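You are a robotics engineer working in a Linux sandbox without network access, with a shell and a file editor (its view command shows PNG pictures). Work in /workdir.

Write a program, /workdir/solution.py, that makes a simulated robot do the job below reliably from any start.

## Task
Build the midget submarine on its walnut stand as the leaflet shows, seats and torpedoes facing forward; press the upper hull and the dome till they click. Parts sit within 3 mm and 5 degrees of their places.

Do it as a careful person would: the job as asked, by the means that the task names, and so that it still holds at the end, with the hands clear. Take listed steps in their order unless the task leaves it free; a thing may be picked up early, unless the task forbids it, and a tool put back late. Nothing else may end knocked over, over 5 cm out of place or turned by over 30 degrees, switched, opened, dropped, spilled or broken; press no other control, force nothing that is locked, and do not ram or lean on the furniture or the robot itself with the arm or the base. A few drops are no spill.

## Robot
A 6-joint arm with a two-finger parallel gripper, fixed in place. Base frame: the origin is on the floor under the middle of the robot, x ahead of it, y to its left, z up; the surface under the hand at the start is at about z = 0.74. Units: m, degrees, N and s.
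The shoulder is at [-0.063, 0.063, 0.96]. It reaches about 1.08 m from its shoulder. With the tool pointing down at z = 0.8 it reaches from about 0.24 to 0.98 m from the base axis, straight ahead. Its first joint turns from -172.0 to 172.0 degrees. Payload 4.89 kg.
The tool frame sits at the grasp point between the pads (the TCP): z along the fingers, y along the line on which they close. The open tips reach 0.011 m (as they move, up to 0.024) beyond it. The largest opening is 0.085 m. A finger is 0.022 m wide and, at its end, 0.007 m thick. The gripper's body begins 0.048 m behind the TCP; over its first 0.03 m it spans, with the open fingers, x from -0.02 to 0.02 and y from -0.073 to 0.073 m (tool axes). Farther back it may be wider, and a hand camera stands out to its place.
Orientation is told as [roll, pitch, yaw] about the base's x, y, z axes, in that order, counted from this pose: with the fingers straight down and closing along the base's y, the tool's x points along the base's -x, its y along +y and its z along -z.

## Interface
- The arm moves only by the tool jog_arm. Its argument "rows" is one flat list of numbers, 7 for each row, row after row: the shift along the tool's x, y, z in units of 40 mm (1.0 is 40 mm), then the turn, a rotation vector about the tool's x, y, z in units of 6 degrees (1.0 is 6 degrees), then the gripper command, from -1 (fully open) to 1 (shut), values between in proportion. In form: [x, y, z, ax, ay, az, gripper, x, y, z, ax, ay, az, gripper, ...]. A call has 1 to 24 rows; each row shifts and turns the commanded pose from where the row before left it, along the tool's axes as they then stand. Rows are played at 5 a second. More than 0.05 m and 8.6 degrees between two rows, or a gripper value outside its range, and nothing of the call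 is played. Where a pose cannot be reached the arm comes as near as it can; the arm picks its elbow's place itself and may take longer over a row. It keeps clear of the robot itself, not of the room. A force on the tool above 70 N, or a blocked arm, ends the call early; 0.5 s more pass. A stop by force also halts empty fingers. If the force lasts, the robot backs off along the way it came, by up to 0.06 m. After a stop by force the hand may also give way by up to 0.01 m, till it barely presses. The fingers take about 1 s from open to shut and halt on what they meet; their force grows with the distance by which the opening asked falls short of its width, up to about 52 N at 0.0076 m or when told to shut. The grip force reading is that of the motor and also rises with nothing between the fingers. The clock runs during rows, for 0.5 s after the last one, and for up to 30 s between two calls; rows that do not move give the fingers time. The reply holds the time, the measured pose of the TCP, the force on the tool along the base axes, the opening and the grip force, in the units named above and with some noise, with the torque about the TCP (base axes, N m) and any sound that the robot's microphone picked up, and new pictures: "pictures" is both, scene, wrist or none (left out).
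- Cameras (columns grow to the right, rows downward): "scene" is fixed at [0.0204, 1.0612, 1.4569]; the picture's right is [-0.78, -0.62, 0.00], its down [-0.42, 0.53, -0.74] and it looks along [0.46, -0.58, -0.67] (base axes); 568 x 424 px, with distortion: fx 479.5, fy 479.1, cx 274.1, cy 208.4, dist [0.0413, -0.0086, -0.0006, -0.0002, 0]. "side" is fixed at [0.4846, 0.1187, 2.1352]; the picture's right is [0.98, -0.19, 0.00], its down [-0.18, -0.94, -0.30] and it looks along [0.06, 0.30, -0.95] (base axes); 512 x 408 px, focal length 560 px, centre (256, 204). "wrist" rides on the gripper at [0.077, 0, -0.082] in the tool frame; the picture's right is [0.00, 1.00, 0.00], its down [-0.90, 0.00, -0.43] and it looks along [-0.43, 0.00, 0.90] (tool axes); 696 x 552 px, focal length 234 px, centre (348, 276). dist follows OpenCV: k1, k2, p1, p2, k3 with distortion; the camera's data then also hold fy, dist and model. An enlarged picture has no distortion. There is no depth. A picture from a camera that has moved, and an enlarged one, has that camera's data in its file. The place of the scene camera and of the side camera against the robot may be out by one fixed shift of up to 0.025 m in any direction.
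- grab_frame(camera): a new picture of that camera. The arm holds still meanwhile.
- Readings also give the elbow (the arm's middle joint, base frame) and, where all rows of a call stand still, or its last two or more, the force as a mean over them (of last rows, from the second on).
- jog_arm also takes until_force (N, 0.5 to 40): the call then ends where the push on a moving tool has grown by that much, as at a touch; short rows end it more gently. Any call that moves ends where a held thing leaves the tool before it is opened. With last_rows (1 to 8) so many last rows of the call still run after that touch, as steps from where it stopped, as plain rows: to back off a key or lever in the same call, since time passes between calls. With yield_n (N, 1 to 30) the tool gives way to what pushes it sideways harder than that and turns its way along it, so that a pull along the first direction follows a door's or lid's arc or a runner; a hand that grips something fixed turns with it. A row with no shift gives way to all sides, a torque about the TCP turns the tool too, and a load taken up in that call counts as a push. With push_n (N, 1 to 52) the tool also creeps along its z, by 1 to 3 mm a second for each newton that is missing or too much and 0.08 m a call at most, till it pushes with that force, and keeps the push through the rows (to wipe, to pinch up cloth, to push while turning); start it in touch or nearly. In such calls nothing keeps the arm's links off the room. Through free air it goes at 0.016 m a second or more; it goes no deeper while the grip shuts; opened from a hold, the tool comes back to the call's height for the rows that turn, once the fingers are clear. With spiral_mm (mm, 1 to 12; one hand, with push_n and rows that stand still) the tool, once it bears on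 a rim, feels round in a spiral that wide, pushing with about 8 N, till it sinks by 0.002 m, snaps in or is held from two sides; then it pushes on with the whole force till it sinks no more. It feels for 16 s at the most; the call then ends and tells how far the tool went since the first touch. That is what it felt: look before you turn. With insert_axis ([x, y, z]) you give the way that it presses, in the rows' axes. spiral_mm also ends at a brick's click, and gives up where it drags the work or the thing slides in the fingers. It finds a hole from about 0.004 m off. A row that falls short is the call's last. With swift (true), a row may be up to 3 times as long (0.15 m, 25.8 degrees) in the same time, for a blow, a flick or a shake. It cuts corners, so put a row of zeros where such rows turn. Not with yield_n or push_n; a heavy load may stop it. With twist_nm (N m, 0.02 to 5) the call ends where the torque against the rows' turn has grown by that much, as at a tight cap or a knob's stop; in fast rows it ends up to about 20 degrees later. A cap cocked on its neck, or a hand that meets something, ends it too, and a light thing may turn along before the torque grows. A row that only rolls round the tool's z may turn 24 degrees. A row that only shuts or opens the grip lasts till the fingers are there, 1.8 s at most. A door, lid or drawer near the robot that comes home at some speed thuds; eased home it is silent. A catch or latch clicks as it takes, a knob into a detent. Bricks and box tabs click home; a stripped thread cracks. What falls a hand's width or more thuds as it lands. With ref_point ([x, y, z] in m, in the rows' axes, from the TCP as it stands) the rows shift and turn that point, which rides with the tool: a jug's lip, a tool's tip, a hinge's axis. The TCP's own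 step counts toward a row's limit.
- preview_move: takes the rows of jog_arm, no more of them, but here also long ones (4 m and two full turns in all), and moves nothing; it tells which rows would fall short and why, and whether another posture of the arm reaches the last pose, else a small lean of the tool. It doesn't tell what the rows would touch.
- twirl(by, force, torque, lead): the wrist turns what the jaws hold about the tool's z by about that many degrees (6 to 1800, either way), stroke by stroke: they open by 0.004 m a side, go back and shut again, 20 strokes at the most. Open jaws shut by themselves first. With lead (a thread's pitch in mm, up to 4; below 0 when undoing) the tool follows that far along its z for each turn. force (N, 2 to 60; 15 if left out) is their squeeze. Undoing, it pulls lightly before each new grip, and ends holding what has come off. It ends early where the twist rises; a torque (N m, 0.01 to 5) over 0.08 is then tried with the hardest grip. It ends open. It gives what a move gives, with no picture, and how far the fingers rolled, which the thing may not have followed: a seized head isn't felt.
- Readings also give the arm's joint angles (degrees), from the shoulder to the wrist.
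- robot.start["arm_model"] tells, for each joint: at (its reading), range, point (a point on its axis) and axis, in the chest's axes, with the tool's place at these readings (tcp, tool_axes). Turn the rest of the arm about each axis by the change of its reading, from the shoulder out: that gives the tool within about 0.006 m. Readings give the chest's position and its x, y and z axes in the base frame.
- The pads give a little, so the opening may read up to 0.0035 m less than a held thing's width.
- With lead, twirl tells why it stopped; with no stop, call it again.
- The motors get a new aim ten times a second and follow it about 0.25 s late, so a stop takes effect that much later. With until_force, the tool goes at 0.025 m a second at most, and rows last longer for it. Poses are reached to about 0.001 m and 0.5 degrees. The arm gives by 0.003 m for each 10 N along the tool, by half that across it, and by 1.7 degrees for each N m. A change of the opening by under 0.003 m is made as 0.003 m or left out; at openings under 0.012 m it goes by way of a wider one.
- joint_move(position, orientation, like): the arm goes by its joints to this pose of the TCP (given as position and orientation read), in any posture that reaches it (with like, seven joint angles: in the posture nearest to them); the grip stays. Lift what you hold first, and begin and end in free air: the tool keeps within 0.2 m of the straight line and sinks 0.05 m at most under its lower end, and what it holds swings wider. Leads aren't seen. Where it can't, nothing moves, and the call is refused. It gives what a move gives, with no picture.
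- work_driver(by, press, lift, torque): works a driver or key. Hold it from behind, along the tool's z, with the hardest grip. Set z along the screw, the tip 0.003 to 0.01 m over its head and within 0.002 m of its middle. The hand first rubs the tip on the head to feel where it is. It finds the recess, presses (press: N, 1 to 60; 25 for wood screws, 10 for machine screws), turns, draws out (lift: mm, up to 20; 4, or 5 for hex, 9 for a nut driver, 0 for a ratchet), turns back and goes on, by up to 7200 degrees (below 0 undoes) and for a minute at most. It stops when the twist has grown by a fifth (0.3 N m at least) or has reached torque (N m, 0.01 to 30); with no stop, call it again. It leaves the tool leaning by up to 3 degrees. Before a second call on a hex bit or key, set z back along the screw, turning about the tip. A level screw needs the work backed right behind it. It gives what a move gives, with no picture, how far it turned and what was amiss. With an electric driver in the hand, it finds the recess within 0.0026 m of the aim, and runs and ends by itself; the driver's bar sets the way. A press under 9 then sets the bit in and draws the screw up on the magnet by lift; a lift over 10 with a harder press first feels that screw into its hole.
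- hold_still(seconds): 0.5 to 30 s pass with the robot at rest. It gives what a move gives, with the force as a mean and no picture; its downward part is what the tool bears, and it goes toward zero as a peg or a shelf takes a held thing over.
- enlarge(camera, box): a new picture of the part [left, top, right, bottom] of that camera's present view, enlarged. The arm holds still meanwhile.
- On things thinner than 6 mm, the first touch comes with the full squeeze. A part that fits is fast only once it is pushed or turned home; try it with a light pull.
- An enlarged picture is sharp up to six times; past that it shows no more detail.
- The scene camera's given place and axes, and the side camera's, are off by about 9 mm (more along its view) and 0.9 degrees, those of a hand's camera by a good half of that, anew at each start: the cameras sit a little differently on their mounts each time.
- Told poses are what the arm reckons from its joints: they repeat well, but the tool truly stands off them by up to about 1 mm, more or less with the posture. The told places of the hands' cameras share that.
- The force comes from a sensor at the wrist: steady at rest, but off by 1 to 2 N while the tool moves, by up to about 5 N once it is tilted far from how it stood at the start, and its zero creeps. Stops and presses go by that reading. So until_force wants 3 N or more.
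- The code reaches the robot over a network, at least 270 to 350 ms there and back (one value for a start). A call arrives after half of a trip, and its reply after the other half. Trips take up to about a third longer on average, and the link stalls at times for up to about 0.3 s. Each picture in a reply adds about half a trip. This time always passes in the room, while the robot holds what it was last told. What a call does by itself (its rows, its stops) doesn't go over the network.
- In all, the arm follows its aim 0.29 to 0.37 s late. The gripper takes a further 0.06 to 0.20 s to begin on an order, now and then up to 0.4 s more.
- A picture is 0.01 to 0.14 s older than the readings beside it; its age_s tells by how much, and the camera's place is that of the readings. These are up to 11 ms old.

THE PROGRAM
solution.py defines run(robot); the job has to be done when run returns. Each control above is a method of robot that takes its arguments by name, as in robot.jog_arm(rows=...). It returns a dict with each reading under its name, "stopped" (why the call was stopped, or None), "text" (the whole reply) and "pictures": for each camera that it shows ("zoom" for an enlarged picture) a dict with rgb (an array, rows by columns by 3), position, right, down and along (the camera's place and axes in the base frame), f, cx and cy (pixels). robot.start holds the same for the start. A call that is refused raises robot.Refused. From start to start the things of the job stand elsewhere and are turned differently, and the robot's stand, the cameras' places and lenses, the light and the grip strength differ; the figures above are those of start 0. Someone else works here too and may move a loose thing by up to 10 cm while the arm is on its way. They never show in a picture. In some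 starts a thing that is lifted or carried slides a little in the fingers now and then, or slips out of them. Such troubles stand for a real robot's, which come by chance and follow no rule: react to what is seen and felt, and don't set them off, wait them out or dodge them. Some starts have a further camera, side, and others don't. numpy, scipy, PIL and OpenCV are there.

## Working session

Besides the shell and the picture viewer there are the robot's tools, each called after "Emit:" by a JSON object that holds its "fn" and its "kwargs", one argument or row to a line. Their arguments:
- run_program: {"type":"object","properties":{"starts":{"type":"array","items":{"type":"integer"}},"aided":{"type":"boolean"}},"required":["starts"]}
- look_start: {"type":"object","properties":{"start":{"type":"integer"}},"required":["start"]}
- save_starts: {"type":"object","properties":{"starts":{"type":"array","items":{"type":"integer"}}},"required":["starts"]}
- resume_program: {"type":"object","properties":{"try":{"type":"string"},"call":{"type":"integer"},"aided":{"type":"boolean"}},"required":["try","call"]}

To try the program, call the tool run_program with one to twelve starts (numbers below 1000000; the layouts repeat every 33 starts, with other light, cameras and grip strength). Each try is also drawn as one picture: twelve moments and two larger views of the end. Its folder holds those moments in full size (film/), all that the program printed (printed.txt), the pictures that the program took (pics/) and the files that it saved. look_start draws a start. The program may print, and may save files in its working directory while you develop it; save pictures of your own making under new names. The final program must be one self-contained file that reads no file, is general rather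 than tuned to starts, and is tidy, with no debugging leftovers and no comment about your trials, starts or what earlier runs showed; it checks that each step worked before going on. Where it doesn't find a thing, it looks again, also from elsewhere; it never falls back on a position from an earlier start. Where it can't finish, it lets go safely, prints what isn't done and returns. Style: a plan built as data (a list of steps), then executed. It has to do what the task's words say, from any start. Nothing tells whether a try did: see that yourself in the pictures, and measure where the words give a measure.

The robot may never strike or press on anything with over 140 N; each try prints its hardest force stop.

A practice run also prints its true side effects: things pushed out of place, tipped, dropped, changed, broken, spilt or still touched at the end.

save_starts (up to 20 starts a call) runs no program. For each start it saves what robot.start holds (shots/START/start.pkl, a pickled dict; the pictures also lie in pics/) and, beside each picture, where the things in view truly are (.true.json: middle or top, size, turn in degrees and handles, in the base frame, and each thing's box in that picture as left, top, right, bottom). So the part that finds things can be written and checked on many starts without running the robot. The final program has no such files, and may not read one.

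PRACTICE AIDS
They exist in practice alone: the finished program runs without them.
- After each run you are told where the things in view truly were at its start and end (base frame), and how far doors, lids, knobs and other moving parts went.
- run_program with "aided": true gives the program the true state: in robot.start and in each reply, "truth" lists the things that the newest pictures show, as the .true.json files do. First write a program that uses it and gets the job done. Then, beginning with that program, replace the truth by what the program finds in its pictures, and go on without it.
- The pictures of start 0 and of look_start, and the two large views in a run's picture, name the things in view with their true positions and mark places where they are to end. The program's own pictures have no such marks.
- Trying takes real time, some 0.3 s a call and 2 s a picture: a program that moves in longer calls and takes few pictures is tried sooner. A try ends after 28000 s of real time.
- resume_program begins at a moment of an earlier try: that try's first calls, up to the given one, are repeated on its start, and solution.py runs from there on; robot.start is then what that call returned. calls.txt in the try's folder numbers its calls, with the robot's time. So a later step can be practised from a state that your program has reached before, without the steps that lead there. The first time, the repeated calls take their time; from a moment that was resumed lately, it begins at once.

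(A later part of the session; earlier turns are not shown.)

```bash
cd /workdir && cat src/30_arm.py src/40_camera.py src/50_fit.py
```

```text
# ---------------------------------------------------------------- the arm

DOWN = np.diag([-1.0, 1.0, -1.0])
FULL_OPENING = 85.0
ROWS_PER_CALL = 24


class Trouble(Exception):
    """Something that keeps the present step from going on as planned."""


class Linkage:
    """The arm's geometry in the posture that it starts in."""

    def __init__(self, start):
        model = start["arm_model"]
        joints = [k for k, axis in enumerate(model["axis"]) if any(axis)]
        axis = np.array(model["axis"])[joints]
        *point, tcp = 1000 * (np.r_[np.array(model["point"])[joints], [model["tcp"]]] + start["chest position"])
        self.limits = np.array(model["range"])[joints]
        self.shoulder = point[0]
        self.side = (point[4] - point[0]) @ axis[1]
        self.upper, self.fore = (np.linalg.norm(np.cross(point[k + 1] - point[k], axis[1])) for k in (1, 2))
        self.wrist = (point[4] - point[5]) @ axis[4]
        self.hand = (tcp - point[4]) @ axis[5]

    def solve(self, poses):
        """For a stack of tool poses: joint angles, reach to spare and the middles of the arm's last housings."""
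        x, y, z, tcp = np.moveaxis(poses[:, :3], 2, 0)
        hub = tcp - self.hand * z
        flat = (hub - self.shoulder)[:, :2]
        radius = np.maximum(np.linalg.norm(flat, axis=1), self.side + 1)
        base = np.arctan2(flat[:, 1], flat[:, 0]) - np.arcsin(self.side / radius)
        ahead = np.c_[np.cos(base), np.sin(base), 0 * base]
        left = np.cross(Z, ahead)
        back = unit(np.cross(left, z))
        knee = hub + self.wrist * back
        out, up = np.sum((knee - self.shoulder) * ahead, 1), knee[:, 2] - self.shoulder[2]
        stretch = np.hypot(out, up)
        cosine = (stretch ** 2 - self.upper ** 2 - self.fore ** 2) / (2 * self.upper * self.fore)
        elbow = np.arccos(np.clip(cosine, -1, 1))
        lift = np.arctan2(out, up) - np.arctan2(self.fore * np.sin(elbow), self.upper + self.fore * np.cos(elbow))
        slant = np.arctan2(-np.sum(back * ahead, 1), -back[:, 2])
        angles = np.degrees(np.c_[base, lift, elbow, lift + elbow + np.pi / 2 - slant,
                                  np.arccos(np.clip(np.sum(z * left, 1), -1, 1)),
                                  np.arctan2(-np.sum(back * y, 1), np.sum(back * x, 1))])
        heel = knee - 0.95 * self.side * left
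        forearm = ahead * np.sin(lift + elbow)[:, None] + Z * np.cos(lift + elbow)[:, None]
        housings = np.stack([hub, knee, heel, heel - 110 * forearm, heel - 220 * forearm], 1)
        return angles, self.upper + self.fore - stretch, housings

    def reaches(self, poses, spare=4.0):
        angles, slack, _ = self.solve(poses)
        within = ((angles > self.limits[:, 0] + 4) & (angles < self.limits[:, 1] - 4)).all(1)
        return within & (slack > spare) & (np.abs(angles[:, 4] - 90) < 72)

    def blend(self, A, B, shares):
        """Poses on the straight line from A to B that turn the way the wrist's joints do."""
        a, b = self.solve(np.array([A, B]))[0]
        poses = []
        for share in shares:
            base, lift, elbow, bend, yaw, roll = a + (b - a) * share
            pose = (turn(Z, base) @ turn(Y, lift + elbow - bend) @ turn(X, 90 - yaw)
                    @ frame(DOWN) @ turn(Z, roll))
            pose[:3, 3] = A[:3, 3] + (B[:3, 3] - A[:3, 3]) * share
            poses.append(pose)
        return poses


class Arm:
    """Moves the tool through poses and keeps the newest readings.

    Rows shift the commanded pose, which the tool reaches only to about a millimetre; the aim is the
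    running estimate of that pose.
    """

    def __init__(self, robot):
        self.robot, self.linkage = robot, Linkage(robot.start)
        self.note(robot.start)
        self.asked, self.aim, self.steady = self.opening, self.pose, 0
        self.load = self.hold = None

    @property
    def load_pose(self):
        return self.pose @ inverse(self.hold)

    def note(self, reply):
        R = Rotation.from_euler("xyz", reply["orientation"], degrees=True).as_matrix() @ DOWN
        self.pose = frame(R, 1000 * np.array(reply["position"]))
        self.opening = 1000 * reply["opening"]
        self.force = np.array(reply["wrist_force"])
        self.reply = reply
        return reply

    def line(self, A, B, step=45.0, degrees=7.6):
        """The poses after A on the way to B, a row apart."""
        a, b = self.linkage.solve(np.array([A, B]))[0]
        count = max(1, int(np.ceil(max(apart(A, B)[0] / step, np.abs(b - a)[4:].max() / degrees))))
        while True:
            poses = self.linkage.blend(A, B, np.arange(1, count + 1) / count)
            if max(apart(P, Q)[1] for P, Q in zip([A] + poses, poses)) <= degrees:
                return poses
            count += 1

    def play(self, poses, rest=0, **options):
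        """Sends poses as rows, each told from the one before; returns why it was stopped, if it was."""
        poses = [self.aim, *poses]
        poses += poses[-1:] * rest
        grip = float(np.clip(1 - 2 * self.asked / FULL_OPENING, -1, 1))
        steps = [inverse(A) @ B for A, B in zip(poses, poses[1:])]
        rows = [[*step[:3, 3] / 40, *np.degrees(spin_vector(step)) / 6, grip] for step in steps]
        for first in range(0, len(rows), ROWS_PER_CALL):
            chunk = np.ravel(rows[first:first + ROWS_PER_CALL]).tolist()
            if stopped := self.note(self.robot.jog_arm(rows=chunk, **options))["stopped"]:
                break
        if stopped or np.any(np.greater(apart(poses[-1], self.pose), (2, 1))):
            self.aim, self.steady = self.pose, 0
        else:
            self.steady = 0 if apart(poses[0], poses[-1])[0] > 60 else min(self.steady + 1, 4)
            self.aim = between(poses[-1], self.pose, 1 / (self.steady + 1))
        if self.load and (self.opening < self.asked + 1.5 or "left the tool" in (stopped or "")):
            self.load = None
            raise Trouble("it slipped out of the fingers")
        return stopped

    def move(self, *goals, step=45.0):
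        """Goes through free air, from goal to goal."""
        poses = [self.aim]
        for goal in goals:
            if np.any(np.greater(apart(poses[-1], goal), 0.02)):
                poses += self.line(poses[-1], goal, step) + [goal]
        stopped = self.play(poses[1:] or goals[-1:])
        if stopped or np.any(np.greater(apart(self.pose, goals[-1]), (8, 3))):
            raise Trouble(stopped or "the arm fell short of its aim")

    def settle(self, goal, way, points, tolerance):
        """Comes at a pose anew till some points of the tool's frame are that close to their lines along the way."""
        for attempt in range(10):
            errors = np.cross(carry(self.pose, points) - carry(goal, points), way)
            if np.linalg.norm(errors, axis=1).max() < tolerance * (1 + attempt / 8):
                break
            aside = shift(3.5 * unit(np.cross(way, RANDOM.normal(size=3))) - 4 * way)
            askew = turn(RANDOM.normal(size=3), 1.2 * (np.ptp(points, axis=0).max() > 80))
            if stopped := self.play([*self.line(self.aim, aside @ goal @ askew, 12), goal], rest=2):
                raise Trouble(stopped)

    def feel(self, goal, force, step):
        """Goes slowly towards a pose; tells whether it met something on the way."""
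        return bool(self.play(self.line(self.aim, goal, step), rest=1, until_force=force))

    def set_opening(self, opening):
        self.asked = float(np.clip(opening, 0, FULL_OPENING))
        self.play([], rest=2)


# ---------------------------------------------------------------- the camera

TABLE_HEIGHT = 740.0


def colour_cast(rgb):
    """The logarithmic tint of a picture's brightest surfaces, which are taken to be white."""
    colours = np.log(cv2.blur(rgb, (5, 5))[::4, ::4].reshape(-1, 3) + 6.0)
    colours = colours[colours.max(1) < np.log(256)]
    white = np.median(colours[colours.sum(1) >= np.percentile(colours.sum(1), 88)], axis=0)
    return (white - white.mean()).astype(np.float32)


class View:
    """A picture with the pose of the camera that took it."""

    def __init__(self, picture, cast=None):
        self.rgb, self.f = picture["rgb"], picture["f"]
        self.cast = colour_cast(self.rgb) if cast is None else cast
        self.centre = np.array([picture["cx"], picture["cy"]]) - 0.5
        self.size = np.array(self.rgb.shape[1::-1])
        self.pose = frame(np.array([picture["right"], picture["down"], picture["along"]]).T,
                          1000 * np.array(picture["position"]))
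        self.tool, self.screens = None, []

    @property
    def eye(self):
        return self.pose[:3, 3]

    def project(self, points):
        local = (points - self.eye) @ self.pose[:3, :3]
        return local[..., :2] / np.maximum(local[..., 2:], 1.0) * self.f + self.centre

    def shows(self, pixels, margin=1):
        return ((pixels >= margin) & (pixels <= self.size - 1 - margin)).all(-1)

    def rays(self, pixels):
        slopes = (pixels - self.centre) / self.f
        return unit(np.concatenate([slopes, np.ones_like(slopes[..., :1])], -1) @ self.pose[:3, :3].T)

    def on_level(self, pixels, height):
        rays = self.rays(pixels)
        return self.eye + rays * ((height - self.eye[2]) / np.minimum(rays[..., 2:], -1e-3))

    @property
    def tones(self):
        """Logarithmic colours with the cast taken out."""
        rgb = cv2.GaussianBlur(self.rgb.astype(np.float32), (0, 0), 0.9)
        tones = np.log(rgb + 6) - self.cast
        glare = (rgb.max(2) > 251) & (rgb.min(2) > 170)
        tones[glare] = tones[glare].max(1, keepdims=True)
        return tones

    @cached_property
    def shades(self):
        """Colours on a scale where the grain is about even."""
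        return cv2.GaussianBlur(np.sqrt(self.rgb + np.float32(4)), (0, 0), 0.8)

    @property
    def greenness(self):
        """One where the picture has the hue of the cutting mat, else zero."""
        red, green, blue = np.moveaxis(self.tones, 2, 0)
        return ((green - red > 0.1) & (green - blue > 0.02) & (blue - red > 0.03)).astype(np.float32)

    @property
    def whiteness(self):
        """One where the picture has the colour of the table, else zero."""
        red, blue, light = cv2.split(self.colours)
        return ((np.abs(red) < 0.06) & (np.abs(blue) < 0.06) & (light > 0.1)).astype(np.float32)

    @property
    def colours(self):
        """Red and blue against green, and the brightness against that of the mat, all logarithmic."""
        red, green, blue = np.moveaxis(self.tones, 2, 0)
        light, mat = (red + green + blue) / 3, self.greenness > 0
        level = np.percentile(light[mat], 60) if mat.mean() > 0.04 else np.percentile(light, 80) - 0.65
        return np.dstack([red - green, blue - green, light - level])


def sample(image, pixels):
    """An image's values at any array of pixel places."""
    flat = pixels.reshape(-1, 2).astype(np.float32)
    padded = np.zeros((len(flat) // 1024 + 1, 1024, 2), np.float32)
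    padded.reshape(-1, 2)[:len(flat)] = flat
    values = cv2.remap(image, padded, None, cv2.INTER_LINEAR, borderMode=cv2.BORDER_REPLICATE)
    return values.reshape(-1, *image.shape[2:])[:len(flat)].reshape(*pixels.shape[:-1], *image.shape[2:])


class Camera:
    """The wrist camera."""

    def __init__(self, arm):
        self.arm, self.mount = arm, CAMERA_MOUNT
        self.lens = View(arm.robot.start["pictures"]["wrist"])

    def stance(self, target, heading, slant, distance, rise=20.0):
        """The tool pose that shows a target from a heading, this far above the picture's middle."""
        bearing = turn(Z, heading)
        sight = carry(bearing @ turn(Y, -slant), -Z)
        lean = angle(CAMERA_MOUNT[:3, 2], Z)
        pose = bearing @ turn(Y, lean - slant - rise) @ frame(DOWN)
        pose[:3, 3] = target - sight * distance - pose[:3, :3] @ self.mount[:3, 3]
        return pose

    def shoot(self, corner=(0, 0), zoom=1.0):
        """A picture of a part of the present view, enlarged."""
        size = np.round(self.lens.size / zoom)
        corner = np.clip(np.round(corner), 0, self.lens.size - size)
        reply = self.arm.robot.enlarge(camera="wrist", box=[int(v) for v in (*corner, *(corner + size))])
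        view = View(reply["pictures"]["zoom"], self.lens.cast)
        view.pose, view.tool = self.arm.pose @ self.mount, self.arm.pose
        view.screens = [(gripper(round(self.arm.opening)), self.arm.pose)]
        if self.arm.load:
            view.screens.append((self.arm.load.kind.shape, self.arm.load_pose))
        return view

    def frame_up(self, points, most=6.0):
        """A picture enlarged as far as still shows these points."""
        self.lens.pose = self.arm.pose @ self.mount
        pixels = np.clip(self.lens.project(points), 0, self.lens.size)
        zoom = np.clip((self.lens.size / (np.ptp(pixels, axis=0) + 8)).min(), 1, most)
        return self.shoot((pixels.min(0) + pixels.max(0) - self.lens.size / zoom) / 2, zoom)


def rough_mat(views):
    """The mat's frame to a few centimetres: where its rectangle covers the most green."""
    height, cell = TABLE_HEIGHT + MAT[2], 10.0
    ground = np.stack(np.meshgrid(np.arange(-600, 1400, cell), np.arange(-1300, 1300, cell), [height]), -1)[:, :, 0]
    votes = np.zeros(ground.shape[:2], np.float32)
    for view in views:
        pixels = view.project(ground)
        votes += view.shows(pixels) * (sample(view.greenness, pixels) - 0.1)
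    offsets = np.stack(np.meshgrid(*[np.arange(-430, 431, cell)] * 2, [0]), -1)[:, :, 0]
    trials = []
    for yaw in range(0, 180, 3):
        inside = (np.abs(carry(turn(Z, -yaw), offsets)[..., :2]) <= MAT[:2]).all(-1)
        cover = cv2.filter2D(votes, -1, (inside / inside.sum()).astype(np.float32))
        trials.append((cover.max(), shift(ground.reshape(-1, 3)[cover.argmax()]) @ turn(Z, yaw)))
    cover, mat = max(trials, key=lambda trial: trial[0])
    if cover < 0.15:
        raise Trouble("the mat is not in sight")
    return mat if mat[:2, 1] @ mat[:2, 3] > 0 else mat @ turn(Z, 180)


def line_marks(view, mat, reach, rim):
    """Pixels on the mat's rim or grid lines, with the axis across each line and its place on that axis."""
    spots = np.array([(axis, place, along) for axis in (0, 1)
                      for place in (span(MAT[axis]) if rim else np.arange(GRID - MAT[axis], MAT[axis], GRID))
                      for along in np.arange(GRID / 2 - MAT[1 - axis], MAT[1 - axis], GRID)])
    axis, place = spots[:, 0].astype(int), spots[:, 1]
    across, along = np.eye(3)[axis], np.eye(3)[1 - axis]
    middles = across * place[:, None] + along * spots[:, 2:]
    across = across * np.where(place < 0, -1, 1)[:, None]
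    world = carry(mat, middles)
    seen = view.shows(view.project(world), 12) & (np.linalg.norm(world - view.eye, axis=1) < 450)
    axis, place, across, along, middles = (v[seen] for v in (axis, place, across, along, middles))
    band, width = (8.0, 20) if rim else (1.5, 15)
    steps = np.arange(-reach - band, reach + band + 0.01, band / width)
    pixels = view.project(carry(mat, middles[:, None, None] + across[:, None, None] * steps[:, None, None]
                                + along[:, None, None] * np.arange(-4, 4.1, 2)[:, None]))
    green, rows = sample(view.greenness, pixels).mean(2), np.arange(len(axis))
    if rim:
        inside, outside = (np.cumsum(shares, 1) / width for shares in (green, sample(view.whiteness, pixels).mean(2)))
        contrast = (inside[:, width:-width] - inside[:, :-2 * width]) * (outside[:, 2 * width:] - outside[:, width:-width])
        best = width + contrast.argmax(1)
        clear = (contrast.max(1) > 0.6) & view.shows(pixels[rows, best, 0], 6)
    else:
        light = sample(view.tones, pixels).mean((2, 3))
        best = width + (2 * light[:, width:-width] - light[:, :-2 * width] - light[:, 2 * width:]).argmax(1)
        contrast = light[rows, best] - np.maximum(light[rows, best - width], light[rows, best + width])
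        clear = (contrast > 0.03) & (green.mean(1) > 0.7)
    return view.project(carry(mat, middles + across * steps[best, None]))[clear], axis[clear], place[clear]


def calibrate(wide, close, mat):
    """The camera's true mount and the mat's frame, from the mat's rim and then from its grid."""
    def unpack(x):
        mount = CAMERA_MOUNT @ frame(spin(x[:3] / 200), x[3:6])
        for view in wide + close:
            view.pose = view.tool @ mount
        return mount, mat @ shift(x[6:9]) @ turn(Z, x[9] / 5)

    def errors(x):
        guess = unpack(x)[1]
        found = [carry(inverse(guess), view.on_level(pixels, guess[2, 3]))[np.arange(len(axis)), axis] - place
                 for view, (pixels, axis, place) in zip(views, marks)]
        return np.concatenate(found + [x[[0, 1, 2, 3, 4, 5, 8]] * reach / 100] * 8)

    x = np.zeros(10)
    for views, reach in ((wide, 50), (wide, 20), (wide, 8), (close, 5), (close, 2.5), (wide + close, 1.5)):
        marks = [line_marks(view, unpack(x)[1], reach, rim=views is wide) for view in views]
        x = least_squares(errors, x, loss="cauchy", f_scale=reach / 7).x
    left = np.abs(errors(x))
    if len(left) < 300 or np.median(left) > 0.3:
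        raise Trouble("the camera could not be calibrated on the mat")
    return unpack(x)


# ---------------------------------------------------------------- fitting a model to pictures

Fit = namedtuple("Fit", "pose support length")


def hidden(points, eye, blockers):
    """Which points lie behind other things, given as (shape, pose)."""
    behind = np.zeros(len(points), bool)
    for shape, pose in blockers:
        origin, local = carry(inverse(pose), eye), carry(inverse(pose), points)
        behind |= shape.cast(origin, unit(local - origin))[0] < np.linalg.norm(local - origin, axis=1) - 0.3
    return behind


def seen_outline(shape, pose, view, blockers, spacing):
    outline = shape.outline(carry(inverse(pose), view.eye), spacing)
    points = carry(pose, outline.points)
    seen = view.shows(view.project(points), 4)
    seen[seen] = ~hidden(points[seen], view.eye, [*view.screens, *blockers])
    return Outline(*(column[seen] for column in outline))


def edge_offsets(view, points, along, across, reach):
    """How far across from each point the picture shows an edge, and how clearly."""
    pixel = np.median(np.linalg.norm(points - view.eye, axis=1)) / view.f
    step = max(pixel / 2, reach / 25)
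    width = max(2, round(max(1.5 * pixel, reach / 8) / step))
    steps = np.arange(-int(reach / step) - width - 1, int(reach / step) + width + 2) * step
    pixels = view.project(points[:, None, None] + across[:, None, None] * steps[:, None, None]
                          + along[:, None, None] * np.array([-0.4, 0, 0.4])[:, None])
    sums = np.cumsum(np.pad(sample(view.shades, pixels).mean(2), ((0, 0), (1, 0), (0, 0))), 1)
    means = (sums[:, width:] - sums[:, :-width]) / width
    change = means[:, width + 1:] - means[:, :-width - 1]
    change = np.linalg.norm(change - 0.6 * change.mean(2, keepdims=True), axis=2)
    before, here, after = change[:, :-2], change[:, 1:-1], change[:, 2:]
    steps = steps[width + 1:-width - 1]
    peaks = here * ((here >= before) & (here > after))
    pick = np.arange(len(points)), (peaks / (peaks + 1) * np.exp(-(steps / reach) ** 2)).argmax(1)
    fraction = (before - after)[pick] / (2 * (before - 2 * here + after)[pick] - 1e-9)
    strength = peaks[pick] ** 2
    return steps[pick[1]] + np.clip(fraction, -1, 1) * step, strength / (strength + 0.2) * (strength > 0.015)


def fit(shape, guess, views, blockers=(), reaches=(3, 2, 1.2, 0.7), slack=(10, 10, 10, 30, 30, 30), axes=np.eye(3),
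        drift=1.0):
    """Moves a shape till its edges lie on those in the pictures.

    The slack tells how far the guess may be off along and about the axes, in millimetres and degrees.
    Each camera may drift along its line of sight, and a little across it where there are several.
    """
    pose, drifts = guess, np.zeros((len(views), 3))
    hold = np.eye(6 + drifts.size)
    hold[:3, :3] = axes / np.square(slack[:3]) @ axes.T
    hold[3:6, 3:6] = axes / np.radians(slack[3:]) ** 2 @ axes.T
    firm = 25 if len(views) > 1 else 1e4
    spacing = np.clip(shape.radius / 25, 0.9, 3.5)
    for stage, reach in enumerate(reaches):
        if stage % 2 == 0:
            outlines = [seen_outline(shape, pose, view, blockers, spacing) for view in views]
        middle, rows = carry(pose, shape.middle), []
        for k, (view, (points, along, across)) in enumerate(zip(views, outlines)):
            if len(points) > 5:
                points, along, across = carry(pose, points), along @ pose[:3, :3].T, across @ pose[:3, :3].T
                own, sight = slice(6 + 3 * k, 9 + 3 * k), unit(points.mean(0) - view.eye)
                hold[own, own] = firm * np.eye(3) + (drift ** -2 - firm) * np.outer(sight, sight)
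                slopes = np.c_[across, np.cross(points - middle, across), np.zeros((len(points), drifts.size))]
                slopes[:, own] = -across
                grain = np.linalg.norm(points - view.eye, axis=1) / view.f
                found = edge_offsets(view, points - drifts[k], along, across, max(reach, 1.5 * grain.min()))
                rows.append((slopes, *found, grain))
        if not rows:
            return Fit(guess, 0.0, 0.0)
        slopes, offsets, clarity, grain = map(np.concatenate, zip(*rows))
        gone = np.r_[middle - carry(guess, shape.middle), spin_vector(pose @ inverse(guess)), drifts.ravel()]
        change, tolerance = np.zeros(len(gone)), np.maximum(0.35 * reach, 0.6 * grain)
        for _ in range(6):
            weights = clarity / (1 + ((offsets - slopes @ change) / tolerance) ** 2) ** 2 / (0.1 + grain ** 2)
            weighted = slopes.T * weights
            change = np.linalg.solve(weighted @ slopes + hold, weighted @ offsets - hold @ gone)
        pose = shift(change[:3]) @ about(middle, frame(spin(change[3:6]))) @ pose
        drifts += change[6:].reshape(-1, 3)
    close = np.exp(-((offsets - slopes @ change) / np.maximum(0.35, grain)) ** 2)
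    return Fit(pose, np.mean(close * np.minimum(2 * clarity, 1)), len(close) * spacing / len(views))


def merit(found):
    """The length of the edges that were found, less a share for those that were not."""
    return (found.support - 0.35) * found.length


def best_fit(shape, guess, views, blockers, hops, **options):
    """Fits from the guess, and again from beside the best fit so far, since edges may catch on their neighbours."""
    best = fit(shape, guess, views, blockers, **options)
    for hop in hops:
        trial = fit(shape, hop @ best.pose, views, blockers, **options)
        if merit(trial) > merit(best) + 0.02 * best.length:
            best = trial
    return best


def hops_along(*axes, lengths=(3, 6, 3)):
    return [shift(axis * length * side) for length in lengths for axis in axes for side in SIDES]
```

```bash
cd /workdir && cat src/60_plan.py src/65_world.py src/70_holds.py src/75_pilot.py
```

```text
# ---------------------------------------------------------------- the plan

Grip = namedtuple("Grip", "axis width patch cost")


def grip(axis, x, y, z, cost=0.0):
    """A grip across a box: the pads close along the axis, on the box's two faces."""
    corners = box(x, y, z)
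    patch = np.stack(np.meshgrid(*np.linspace(corners.min(0), corners.max(0), 11).T), -1).reshape(-1, 3)
    return Grip(axis, np.ptp(corners @ axis), patch - np.outer((patch - patch.mean(0)) @ axis, axis), cost)


def half_turn(axis, through=(0, 0, 0)):
    return about(through, turn(axis, 180))


STAND = Kind("stand", stand)
NAMEPLATE = Kind("nameplate", nameplate,
                 [grip(Y, 10, 2.04, (3, 22.5)), grip(X, 35, 1.5, (2.5, 22.5), 3), grip(Z, 10, 1, (0, 23.4), 3)],
                 [half_turn(Z)])
LOWER_HULL = Kind("lower hull", lower_hull, [grip(Y, (2, 22), 24, (-12, -3))])
UPPER_HULL = Kind("upper hull", upper_hull, [grip(Y, (-3, 17), 5, (27, 32.5)), grip(Y, (0, 20), 24, (3, 6), 3)])
MOTOR = Kind("motor", motor,
             [grip(X, 10.55, 6, (14, 25)), grip(Y, 7, 10.55, (18.55, 18.55), 0.5), grip(X, 11.6, 12, (1, 13)),
              grip(Y, 11, 12.6, (1, 13)), grip(Z, 8, 0, (0, 29.1), 1)], [half_turn(Z)])
ENGINE = Kind("engine", engine,
              [grip(Y, 12, 12.6, (1, 22)), grip(X, 17.6, 12, (1, 22), 0.2), grip(Z, 12, 5, (0, 27.7), 1)], [half_turn(Z)])
BATTERY = Kind("battery", battery,
               [grip(Y, 13, 12.6, (1, 24)), grip(X, 13.6, 12, (1, 24), 0.2), grip(Z, 13, 12, (0, 24.5), 1)], [half_turn(Z)])
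SEAT = Kind("seat", seat,
            [grip(Y, (-9.5, 8.5), 10.55, (16, 21)), grip(Y, 10, 12.6, (1, 15.5)), grip(X, 10.55, 12, (1, 15.5), 0.2)])
BULKHEAD = Kind("bulkhead", bulkhead,
                [grip(Y, 2, 19.5, (13, 18)), grip(X, 2.15, 12, (2, 28), 1), grip(Z, 1.5, 5, (0, 31.85), 2)], [half_turn(Z)])
FIN = Kind("tail fin", fin,
           [grip(Y, 12, 6.45, (1, 10.5)), grip(X, 14, 6, (1, 10.5), 0.5), grip(Y, (-13, 1), 1.86, (13, 27), 1.5),
            grip(Z, (-13, -4), 1.5, (0, 33.7), 3)])
CASING = Kind("bow casing", casing,
              [grip(Y, (-15, 7), 8.93, (1, 12)), grip(Z, (-15, 7), 8, (0, 12.6), 0.5), grip(X, 30.85, 1.9, (1, 12), 1)])
TOWER = Kind("conning tower", tower,
             [grip(Y, (-8, 16), 15, (1, 31)), grip(Z, 5, 5, (0, 38), 2), grip(X, (-40.4, 42), 3, (1, 31), 2)])
MAST = Kind("air mast", mast, [grip(Y, 0, 8, (36.3, 39.7)), grip(Y, 0, 4.92, (15, 33))], axle=Z)
PERISCOPE = Kind("periscope", periscope, [grip(Y, 0, 5.48, (16, 34))], axle=Z)
DOME = Kind("dome", dome, [grip(Y, 0, 10.9, (1, 9))], axle=Z)
PROPELLER = Kind("propeller", propeller, [grip(Y, 5.5, 14.9, 0), grip(X, 6, 9, 9, 1)], [half_turn(Z)], axle=X)
TORPEDO = Kind("torpedo", torpedo, [grip(Y, (-3, 17), 9.08, 0)], axle=X)

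# The order in which things are looked for: the large and the plainly coloured first.
INVENTORY = (STAND, LOWER_HULL, UPPER_HULL, TORPEDO, TORPEDO, TOWER, BATTERY, BATTERY, MOTOR, ENGINE, SEAT, SEAT,
             NAMEPLATE, PROPELLER, BULKHEAD, BULKHEAD, CASING, FIN, DOME, MAST, PERISCOPE)

# A part goes to its place in the carrier's frame, along a way, for the last so many millimetres in a guide.
Step = namedtuple("Step", "label kind carrier place depth way click", defaults=(-Z, False))
PLAN = [
    Step("nameplate", NAMEPLATE, STAND, (0, -13.1, 19.6), 6.1),
    Step("lower hull", LOWER_HULL, STAND, (0, 40, 71.2), 8.6),
    Step("motor", MOTOR, LOWER_HULL, (-71, 0, POCKET_FLOOR), 12),
    Step("engine", ENGINE, LOWER_HULL, (-38, 0, POCKET_FLOOR), 12),
    Step("aft battery", BATTERY, LOWER_HULL, (63, 0, POCKET_FLOOR), 12),
    Step("fore battery", BATTERY, LOWER_HULL, (94, 0, POCKET_FLOOR), 12),
    Step("aft seat", SEAT, LOWER_HULL, (2, 0, POCKET_FLOOR), 12),
    Step("fore seat", SEAT, LOWER_HULL, (27, 0, POCKET_FLOOR), 12),
    Step("aft bulkhead", BULKHEAD, LOWER_HULL, (-14.5, 0, POCKET_FLOOR), 12),
    Step("fore bulkhead", BULKHEAD, LOWER_HULL, (43.5, 0, POCKET_FLOOR), 12),
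    Step("upper hull", UPPER_HULL, LOWER_HULL, (0, 0, 0), 20, click=True),
    Step("tail fin", FIN, UPPER_HULL, (-135, 0, 18), 7),
    Step("bow casing", CASING, UPPER_HULL, (90, 0, 26.8), 7),
    Step("conning tower", TOWER, UPPER_HULL, (12, 0, 26.8), 7),
    Step("air mast", MAST, TOWER, (-28, 0, 17.95), 13.9),
    Step("periscope", PERISCOPE, TOWER, (28, 0, 17.95), 13.9),
    Step("dome", DOME, TOWER, (0, 0, 31.85), 6.2, click=True),
    Step("propeller", PROPELLER, LOWER_HULL, (-171, 0, -2.1), 15, way=X),
    Step("port torpedo", TORPEDO, LOWER_HULL, (10, CRADLE_Y, -15.3), 10),
    Step("starboard torpedo", TORPEDO, LOWER_HULL, (10, -CRADLE_Y, -15.3), 10),
]


# ---------------------------------------------------------------- the bench as it is known

class Thing:
    """A thing on the bench; the parts that are mounted on it move along with it."""

    def __init__(self, kind, pose, worth=0.0):
        self.kind, self.pose, self.worth = kind, pose, worth
        self.riders, self.carrier = [], None

    @property
    def root(self):
        return self.carrier.root if self.carrier else self

    @property
    def points(self):
        return carry(self.pose, self.kind.outermost)

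    @property
    def middle(self):
        return carry(self.pose, self.kind.shape.middle)

    def move(self, pose):
        for rider in self.riders:
            rider.move(pose @ inverse(self.pose) @ rider.pose)
        self.pose = pose


class Bench:
    """The mat, the things, and the rests and the leaflet that are to be left alone."""

    def __init__(self, mat):
        self.mat, self.things, self.fixtures, self.leaflet = mat, [], [], None
        self.add_fixture(Shape([Solid(box(*MAT[:2], (-MAT[2], 0)), "mat")]), mat)

    def add_fixture(self, shape, pose):
        self.fixtures.append(Thing(Kind("fixture", lambda: shape.solids), pose))

    def rest_at(self, point):
        return next((rest for rest in self.fixtures[1:] if rest.kind.shape.clearance(carry(inverse(rest.pose), [point]))[0] < 3), None)

    def one(self, kind):
        return next((thing for thing in self.things if thing.kind is kind), None)

    def others(self, *left_out):
        return [thing for thing in self.things + self.fixtures[1:] if thing not in left_out]

    def blockers(self, *left_out):
        return [(thing.kind.shape, thing.pose) for thing in self.others(*left_out)]

    def obstacles(self, centre, *left_out):
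        """Points on everything round a centre, close together where it is near."""
        rim = self.fixtures[0].kind.shape.lines[:2]
        points = [carry(self.mat, np.linspace(*rim, 300).reshape(-1, 3))]
        for thing in self.others(*left_out):
            near = thing.kind.shape.clearance(carry(inverse(thing.pose), [centre]), 70)[0] < 70
            fine = carry(thing.pose, thing.kind.fine_skin if near else np.zeros((0, 3)))
            points += [fine[np.linalg.norm(fine - centre, axis=1) < 70], carry(thing.pose, thing.kind.coarse_skin)]
        points = np.concatenate(points)
        distance = np.linalg.norm(points - centre, axis=1)
        return points[(distance < 330) & (points[:, 2] > centre[2] - 60 + 0.3 * distance)]

    def clearance(self, points, limit, *left_out):
        """How far each point is from the nearest thing or from the ground, up to the limit."""
        flat = points.reshape(-1, 3)
        gaps = np.minimum(flat[:, 2] - ground_level(self.mat, flat), limit)
        for thing in self.others(*left_out):
            corners = thing.points
            rows = np.flatnonzero(flat[:, 2] < corners[:, 2].max() + limit)
            rows = rows[((flat[rows] > corners.min(0) - limit) & (flat[rows] < corners.max(0) + limit)).all(1)]
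            gaps[rows] = np.minimum(gaps[rows], thing.kind.shape.clearance(carry(inverse(thing.pose), flat[rows]), limit))
        return gaps.reshape(points.shape[:-1])


# ---------------------------------------------------------------- choosing how to hold a part

FRONT_CELL, FRONT_CORNER = 0.5, np.array([-70.0, 0.0])
LEAST_BITE = 1.8
REGRASP_COST = 5.0


@lru_cache(maxsize=None)
def hand_front(opening, margin):
    """Over the tool's x and |y|: how far along its z the hand reaches, kept clear by a margin."""
    x, y = np.meshgrid(np.arange(380), np.arange(180), indexing="ij")
    cells = (np.stack([x, y], -1) + 0.5) * FRONT_CELL + FRONT_CORNER
    front = np.full(x.shape, -1e4, np.float32)
    for solid in gripper(opening).solids:
        under = ((cells >= solid.low[:2]) & (cells <= solid.high[:2])).all(-1)
        lift = np.where(np.abs(solid.normals[:, 2]) < 1e-6, 1e-6, solid.normals[:, 2])
        levels = -(cells[under] @ solid.normals[:, :2].T + solid.offsets) / lift
        top, bottom = levels[:, lift > 0].min(1), levels[:, lift < 0].max(1)
        front[under] = np.maximum(front[under], np.where(top >= bottom, top, -1e4))
    if not margin:
        return front

    def widened(front, by):
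        return cv2.dilate(front, np.ones((2 * round(by / FRONT_CELL) + 1,) * 2)) + 0.7 * by

    return np.maximum(widened(front, margin), widened(np.where(front < -45, front, -1e4), 4 * margin))


def advance(tools, points, front):
    """How far each tool may go along its z before the hand meets a point."""
    room = np.full(len(tools), 99.0)
    for first in range(0, len(tools) if len(points) else 0, 100):
        some = tools[first:first + 100].astype(np.float32)
        local = (points.astype(np.float32) - some[:, None, :3, 3]) @ some[:, :3, :3]
        i = np.clip((local[..., 0] - FRONT_CORNER[0]) / FRONT_CELL, 0, front.shape[0] - 1).astype(int)
        j = np.minimum(np.abs(local[..., 1]) / FRONT_CELL, front.shape[1] - 1).astype(int)
        room[first:first + 100] = (local[..., 2] - front[i, j]).min(1)
    return room


def along_z(tools, distances):
    tools = tools.copy()
    tools[..., :3, 3] += tools[..., :3, 2] * np.asarray(distances)[..., None]
    return tools


# The tool's frames about a part, with the span by which the TCP may go on from each: from the least
# that still bites to the most that is of use.
Holds = namedtuple("Holds", "frames width least most cost")


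@lru_cache(maxsize=None)
def holds_of(kind):
    rows = []
    for axis, width, patch, cost in kind.grips:
        centre, tip = patch.mean(0), tip_depth(width)
        wider = kind.fine_skin[np.abs((kind.fine_skin - centre) @ axis) > width / 2 + 0.7]
        start = frame(np.array([np.cross(axis, np.roll(axis, 1)), axis, np.roll(axis, 1)]).T, centre)
        for degrees, flip in itertools.product(range(0, 360, 15), (0, 180)):
            tool = start @ turn(Y, degrees) @ turn(Z, flip)
            local = carry(inverse(tool), patch)
            first, last = np.percentile(local[np.abs(local[:, 0]) < 10.5, 2], (10, 100))
            most = min(np.clip(last + 1, first + 7, first + 18) - tip,
                       advance(tool[None], wider, hand_front(round(width), 0))[0] - 0.6,
                       advance(tool[None], kind.fine_skin, hand_front(min(round(width + 2.5), 85), 0))[0] - 0.6)
            if most >= first + LEAST_BITE - tip:
                rows.append((tool, width, first + LEAST_BITE - tip, most, cost))
    return Holds(*map(np.array, zip(*rows)))


Rating = namedtuple("Rating", "cost depth opening")


def rate_holds(bench, linkage, thing, holds, poses, gaps, way=-Z):
    """For each pose of a part and each hold: the cost, the depth and the opening of the free hand.

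    The gaps list (room on each side of the part, cost); the part comes or leaves along the way.
    """
    tools = poses[:, None] @ holds.frames
    rating = Rating(*np.full((3, *tools.shape[:2]), np.inf))
    tilt = np.degrees(np.arccos(np.clip(-tools[..., 2, 2], -1, 1)))
    i, h = np.nonzero(tilt < 80)
    tools, tilt = tools[i, h], tilt[i, h]
    deepest = along_z(tools, holds.most[h])
    _, slack, housings = linkage.solve(deepest)
    possible = (linkage.reaches(deepest, 2) & linkage.reaches(along_z(deepest, -30), 2)
                & linkage.reaches(shift(-30 * way) @ deepest, 2))
    possible[possible] = bench.clearance(housings[possible], 80, thing).min(1, initial=80) > 72
    base = holds.cost[h] + (tilt / 32) ** 2 + np.exp(-np.maximum(slack, 0) / 8)
    points = bench.obstacles(carry(poses[0], thing.kind.shape.middle), thing)
    for width in np.unique(holds.width):
        rows = np.flatnonzero(possible & (holds.width[h] == width))
        shut = np.minimum.reduce([advance(shift(-back * way) @ tools[rows], points, hand_front(round(width), 1))
                                  for back in (0, 10)] + [holds.most[h[rows]]])
        for gap, extra in gaps if len(rows) else ():
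            opening = min(round(width + 2 * gap), FULL_OPENING)
            depth = np.minimum(shut, advance(tools[rows], points, hand_front(opening, 1)))
            corners = np.r_[gripper(opening).corners, gripper(round(width)).corners]
            placed = corners @ tools[rows, :3, :3].transpose(0, 2, 1) + deepest[rows, None, :3, 3]
            above = placed[..., 2] - ground_level(bench.mat, placed) - np.where(corners[:, 2] < -45, 6, 1.2)
            depth = np.minimum(depth, holds.most[h[rows]] - above.min(1) / tools[rows, 2, 2])
            spare = depth - holds.least[h[rows]]
            cost = np.where(spare >= 0, base[rows] + extra + (np.maximum(5 - spare, 0) / 4) ** 2, np.inf)
            better = cost < rating.cost[i[rows], h[rows]]
            for column, values in zip(rating, (cost, depth, np.full(len(rows), opening))):
                column[i[rows[better]], h[rows[better]]] = values[better]
    return rating


PICK_GAPS = ((5, 0), (2.5, 0.5), (1.3, 2))
RELEASE_GAPS = ((3, 0), (1.8, 0.3))
LEANS = [carry(turn(axis, degrees), -Z) for axis in (X, Y) for degrees in (30, 45, 60, 75, 90)]

# One carry of a part: where it is taken to be, the hold, where it goes, and the openings before and after.
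Carry = namedtuple("Carry", "source hold width goal opening release final cost")


def variants(kind, pose):
    """Poses that differ only by a turn about the part's axle, one of them with its y level."""
    if kind.axle is None:
        return [pose]
    R, across = pose[:3, :3], np.cross(kind.axle, Y)
    if abs(R[2] @ kind.axle) < 0.99:
        pose = pose @ turn(kind.axle, np.degrees(np.arctan2(-R[2] @ Y, R[2] @ across)))
    return [pose @ turn(kind.axle, degrees) for degrees in range(0, 360, 10)]


def steady_downs(kind):
    return [down for down, margin in sorted(kind.footings, key=lambda footing: -footing[1])[:6] if margin > 14]


def lay_bys(bench, thing, downs):
    """For a few free spots on the mat, the poses in which a part would lie there with these sides down."""
    kind, pitch = thing.kind, 4.0
    cells = mat_cells(bench.mat, pitch)

    def cell_of(points):
        index = (carry(inverse(bench.mat), points)[..., :2] + MAT[:2]) / pitch
        return tuple(np.clip(index[..., k], 0, cells.shape[1 - k] - 1).astype(int) for k in (1, 0))

    free = np.pad(np.ones(np.subtract(cells.shape[:2], 2), np.uint8), 1)
    for other in bench.others(thing):
        cv2.fillConvexPoly(free, cv2.convexHull(np.int32(cell_of(other.points)[::-1]).T), 0)
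    room = pitch * cv2.distanceTransform(free, cv2.DIST_L2, 5)
    worth = np.minimum(room, 70) - np.abs(np.linalg.norm(cells[..., :2], axis=2) - 700) / 12
    found = []
    for _ in range(3):
        spot = cells[np.unravel_index(worth.argmax(), worth.shape)]
        worth[np.linalg.norm(cells - spot, axis=2) < 110] = -np.inf
        poses = [shift(spot + Z * ((kind.outermost - kind.shape.middle) @ down).max()) @ turn(Z, yaw)
                 @ swing(down, -Z) @ shift(-kind.shape.middle) for down in downs for yaw in range(0, 360, 15)]
        if poses := [pose for pose in poses if room[cell_of(carry(pose, kind.coarse_skin))].min() > 8]:
            found.append(np.array(poses))
    return found


def plan_carry(bench, linkage, thing, goals, way):
    """The first carry of the cheapest way to one of the goals.

    Where the hand cannot turn the part far enough in one go, it is laid on the mat and taken anew;
    failing that, it is set down aslant so that it falls over to a better side.
    """
    def rate(poses, *how):
        return rate_holds(bench, linkage, thing, holds, poses, *how)

    def cheapest(option):
        return (take.cost.min(0) + option[0].min(0)).min()

    kind, holds = thing.kind, holds_of(thing.kind)
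    sources = np.array(variants(kind, thing.pose))
    take, put = rate(sources, PICK_GAPS), rate(goals, RELEASE_GAPS, way)
    options = [(put.cost, put, goals, True)]
    if cheapest(options[0]) > REGRASP_COST + 1:
        stages = [(rate(poses, PICK_GAPS[:2]), poses) for poses in lay_bys(bench, thing, steady_downs(kind))]
        onward = put.cost.min(0)
        for _ in range(3):
            costs = [rating.cost + REGRASP_COST + (rating.cost + onward).min(1, keepdims=True) for rating, _ in stages]
            onward = np.min([onward] + [cost.min(0) for cost in costs], axis=0)
        options += [(cost, *stage, False) for cost, stage in zip(costs, stages)]
    if min(map(cheapest, options)) == np.inf:
        for poses in lay_bys(bench, thing, LEANS):
            rating = rate(poses, PICK_GAPS[:2])
            options.append((rating.cost + 8 * np.arccos(poses[:, 2, 2:3]), rating, poses, False))
    cost, put, goals, final = min(options, key=cheapest)
    turned = np.arccos(np.clip((np.einsum("aij,bij->ab", sources[:, :3, :3], goals[:, :3, :3]) - 1) / 2, -1, 1))
    facing = (sources[:, None] @ holds.frames)[..., :3, 0] @ bench.mat[:3, 1]
    total = (take.cost + 0.15 * facing)[:, None] + cost + 0.1 * turned[..., None]
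    s, g, h = np.unravel_index(total.argmin(), total.shape)
    if total[s, g, h] == np.inf:
        raise Trouble("there is no way to hold it")
    hold = along_z(holds.frames[h], min(take.depth[s, h], put.depth[g, h]))
    return Carry(sources[s], hold, holds.width[h], goals[g], take.opening[s, h], put.opening[g, h], final, total[s, g, h])


# ---------------------------------------------------------------- moving about the bench

AIR = 22.0
LEAST_CRUISE = 50.0


@lru_cache(maxsize=None)
def hand_skin(opening):
    return gripper(opening).skin(14.0)


class Pilot:
    """Finds ways through the air for the hand and for the load that it holds."""

    def __init__(self, arm, bench):
        self.arm, self.bench = arm, bench

    def points(self, poses):
        arm = self.arm
        points = hand_skin(round(max(arm.opening, arm.asked) / 2) * 2)
        if arm.load:
            points = np.r_[points, carry(inverse(arm.hold), arm.load.kind.coarse_skin)]
        return points @ poses[:, :3, :3].transpose(0, 2, 1) + poses[:, None, :3, 3]

    def gaps(self, poses, limit=AIR):
        """For each pose of the tool, the least room round the hand, the load and the arm."""
        housings = self.arm.linkage.solve(poses)[2]
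        return np.minimum(self.bench.clearance(self.points(poses), limit).min(1),
                          self.bench.clearance(housings, limit + 52).min(1) - 52)

    def raised(self, pose, level):
        """The pose lifted till nothing hangs below a level, and drawn in till the arm reaches it."""
        pose = shift(0, 0, max(level - self.points(pose[None])[..., 2].min(), 0)) @ pose
        inward = -unit(pose[:3, 3] * (1, 1, 0))
        options = np.array([shift(inward * distance) @ pose for distance in range(0, 400, 10)])
        return options[self.arm.linkage.reaches(options, 2).argmax()]

    def passable(self, A, B, room):
        poses = np.array([A] + self.arm.line(A, B, 15))
        return self.arm.linkage.reaches(poses[1:], 0.5).all() and self.gaps(poses).min() >= room

    def travel(self, goal):
        """Goes up, across and down again, no higher than need be."""
        start = self.arm.pose
        room = np.minimum(self.gaps(np.array([start, goal])) - 2.5, 8)
        for height in np.arange(LEAST_CRUISE, 420, 25):
            up, over = (self.raised(pose, self.bench.mat[2, 3] + height) for pose in (start, goal))
            if self.passable(up, over, AIR - 1) and self.passable(start, up, room[0]) and self.passable(over, goal, room[1]):
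                return self.arm.move(up, over, goal)
        raise Trouble("there is no clear way there")
```

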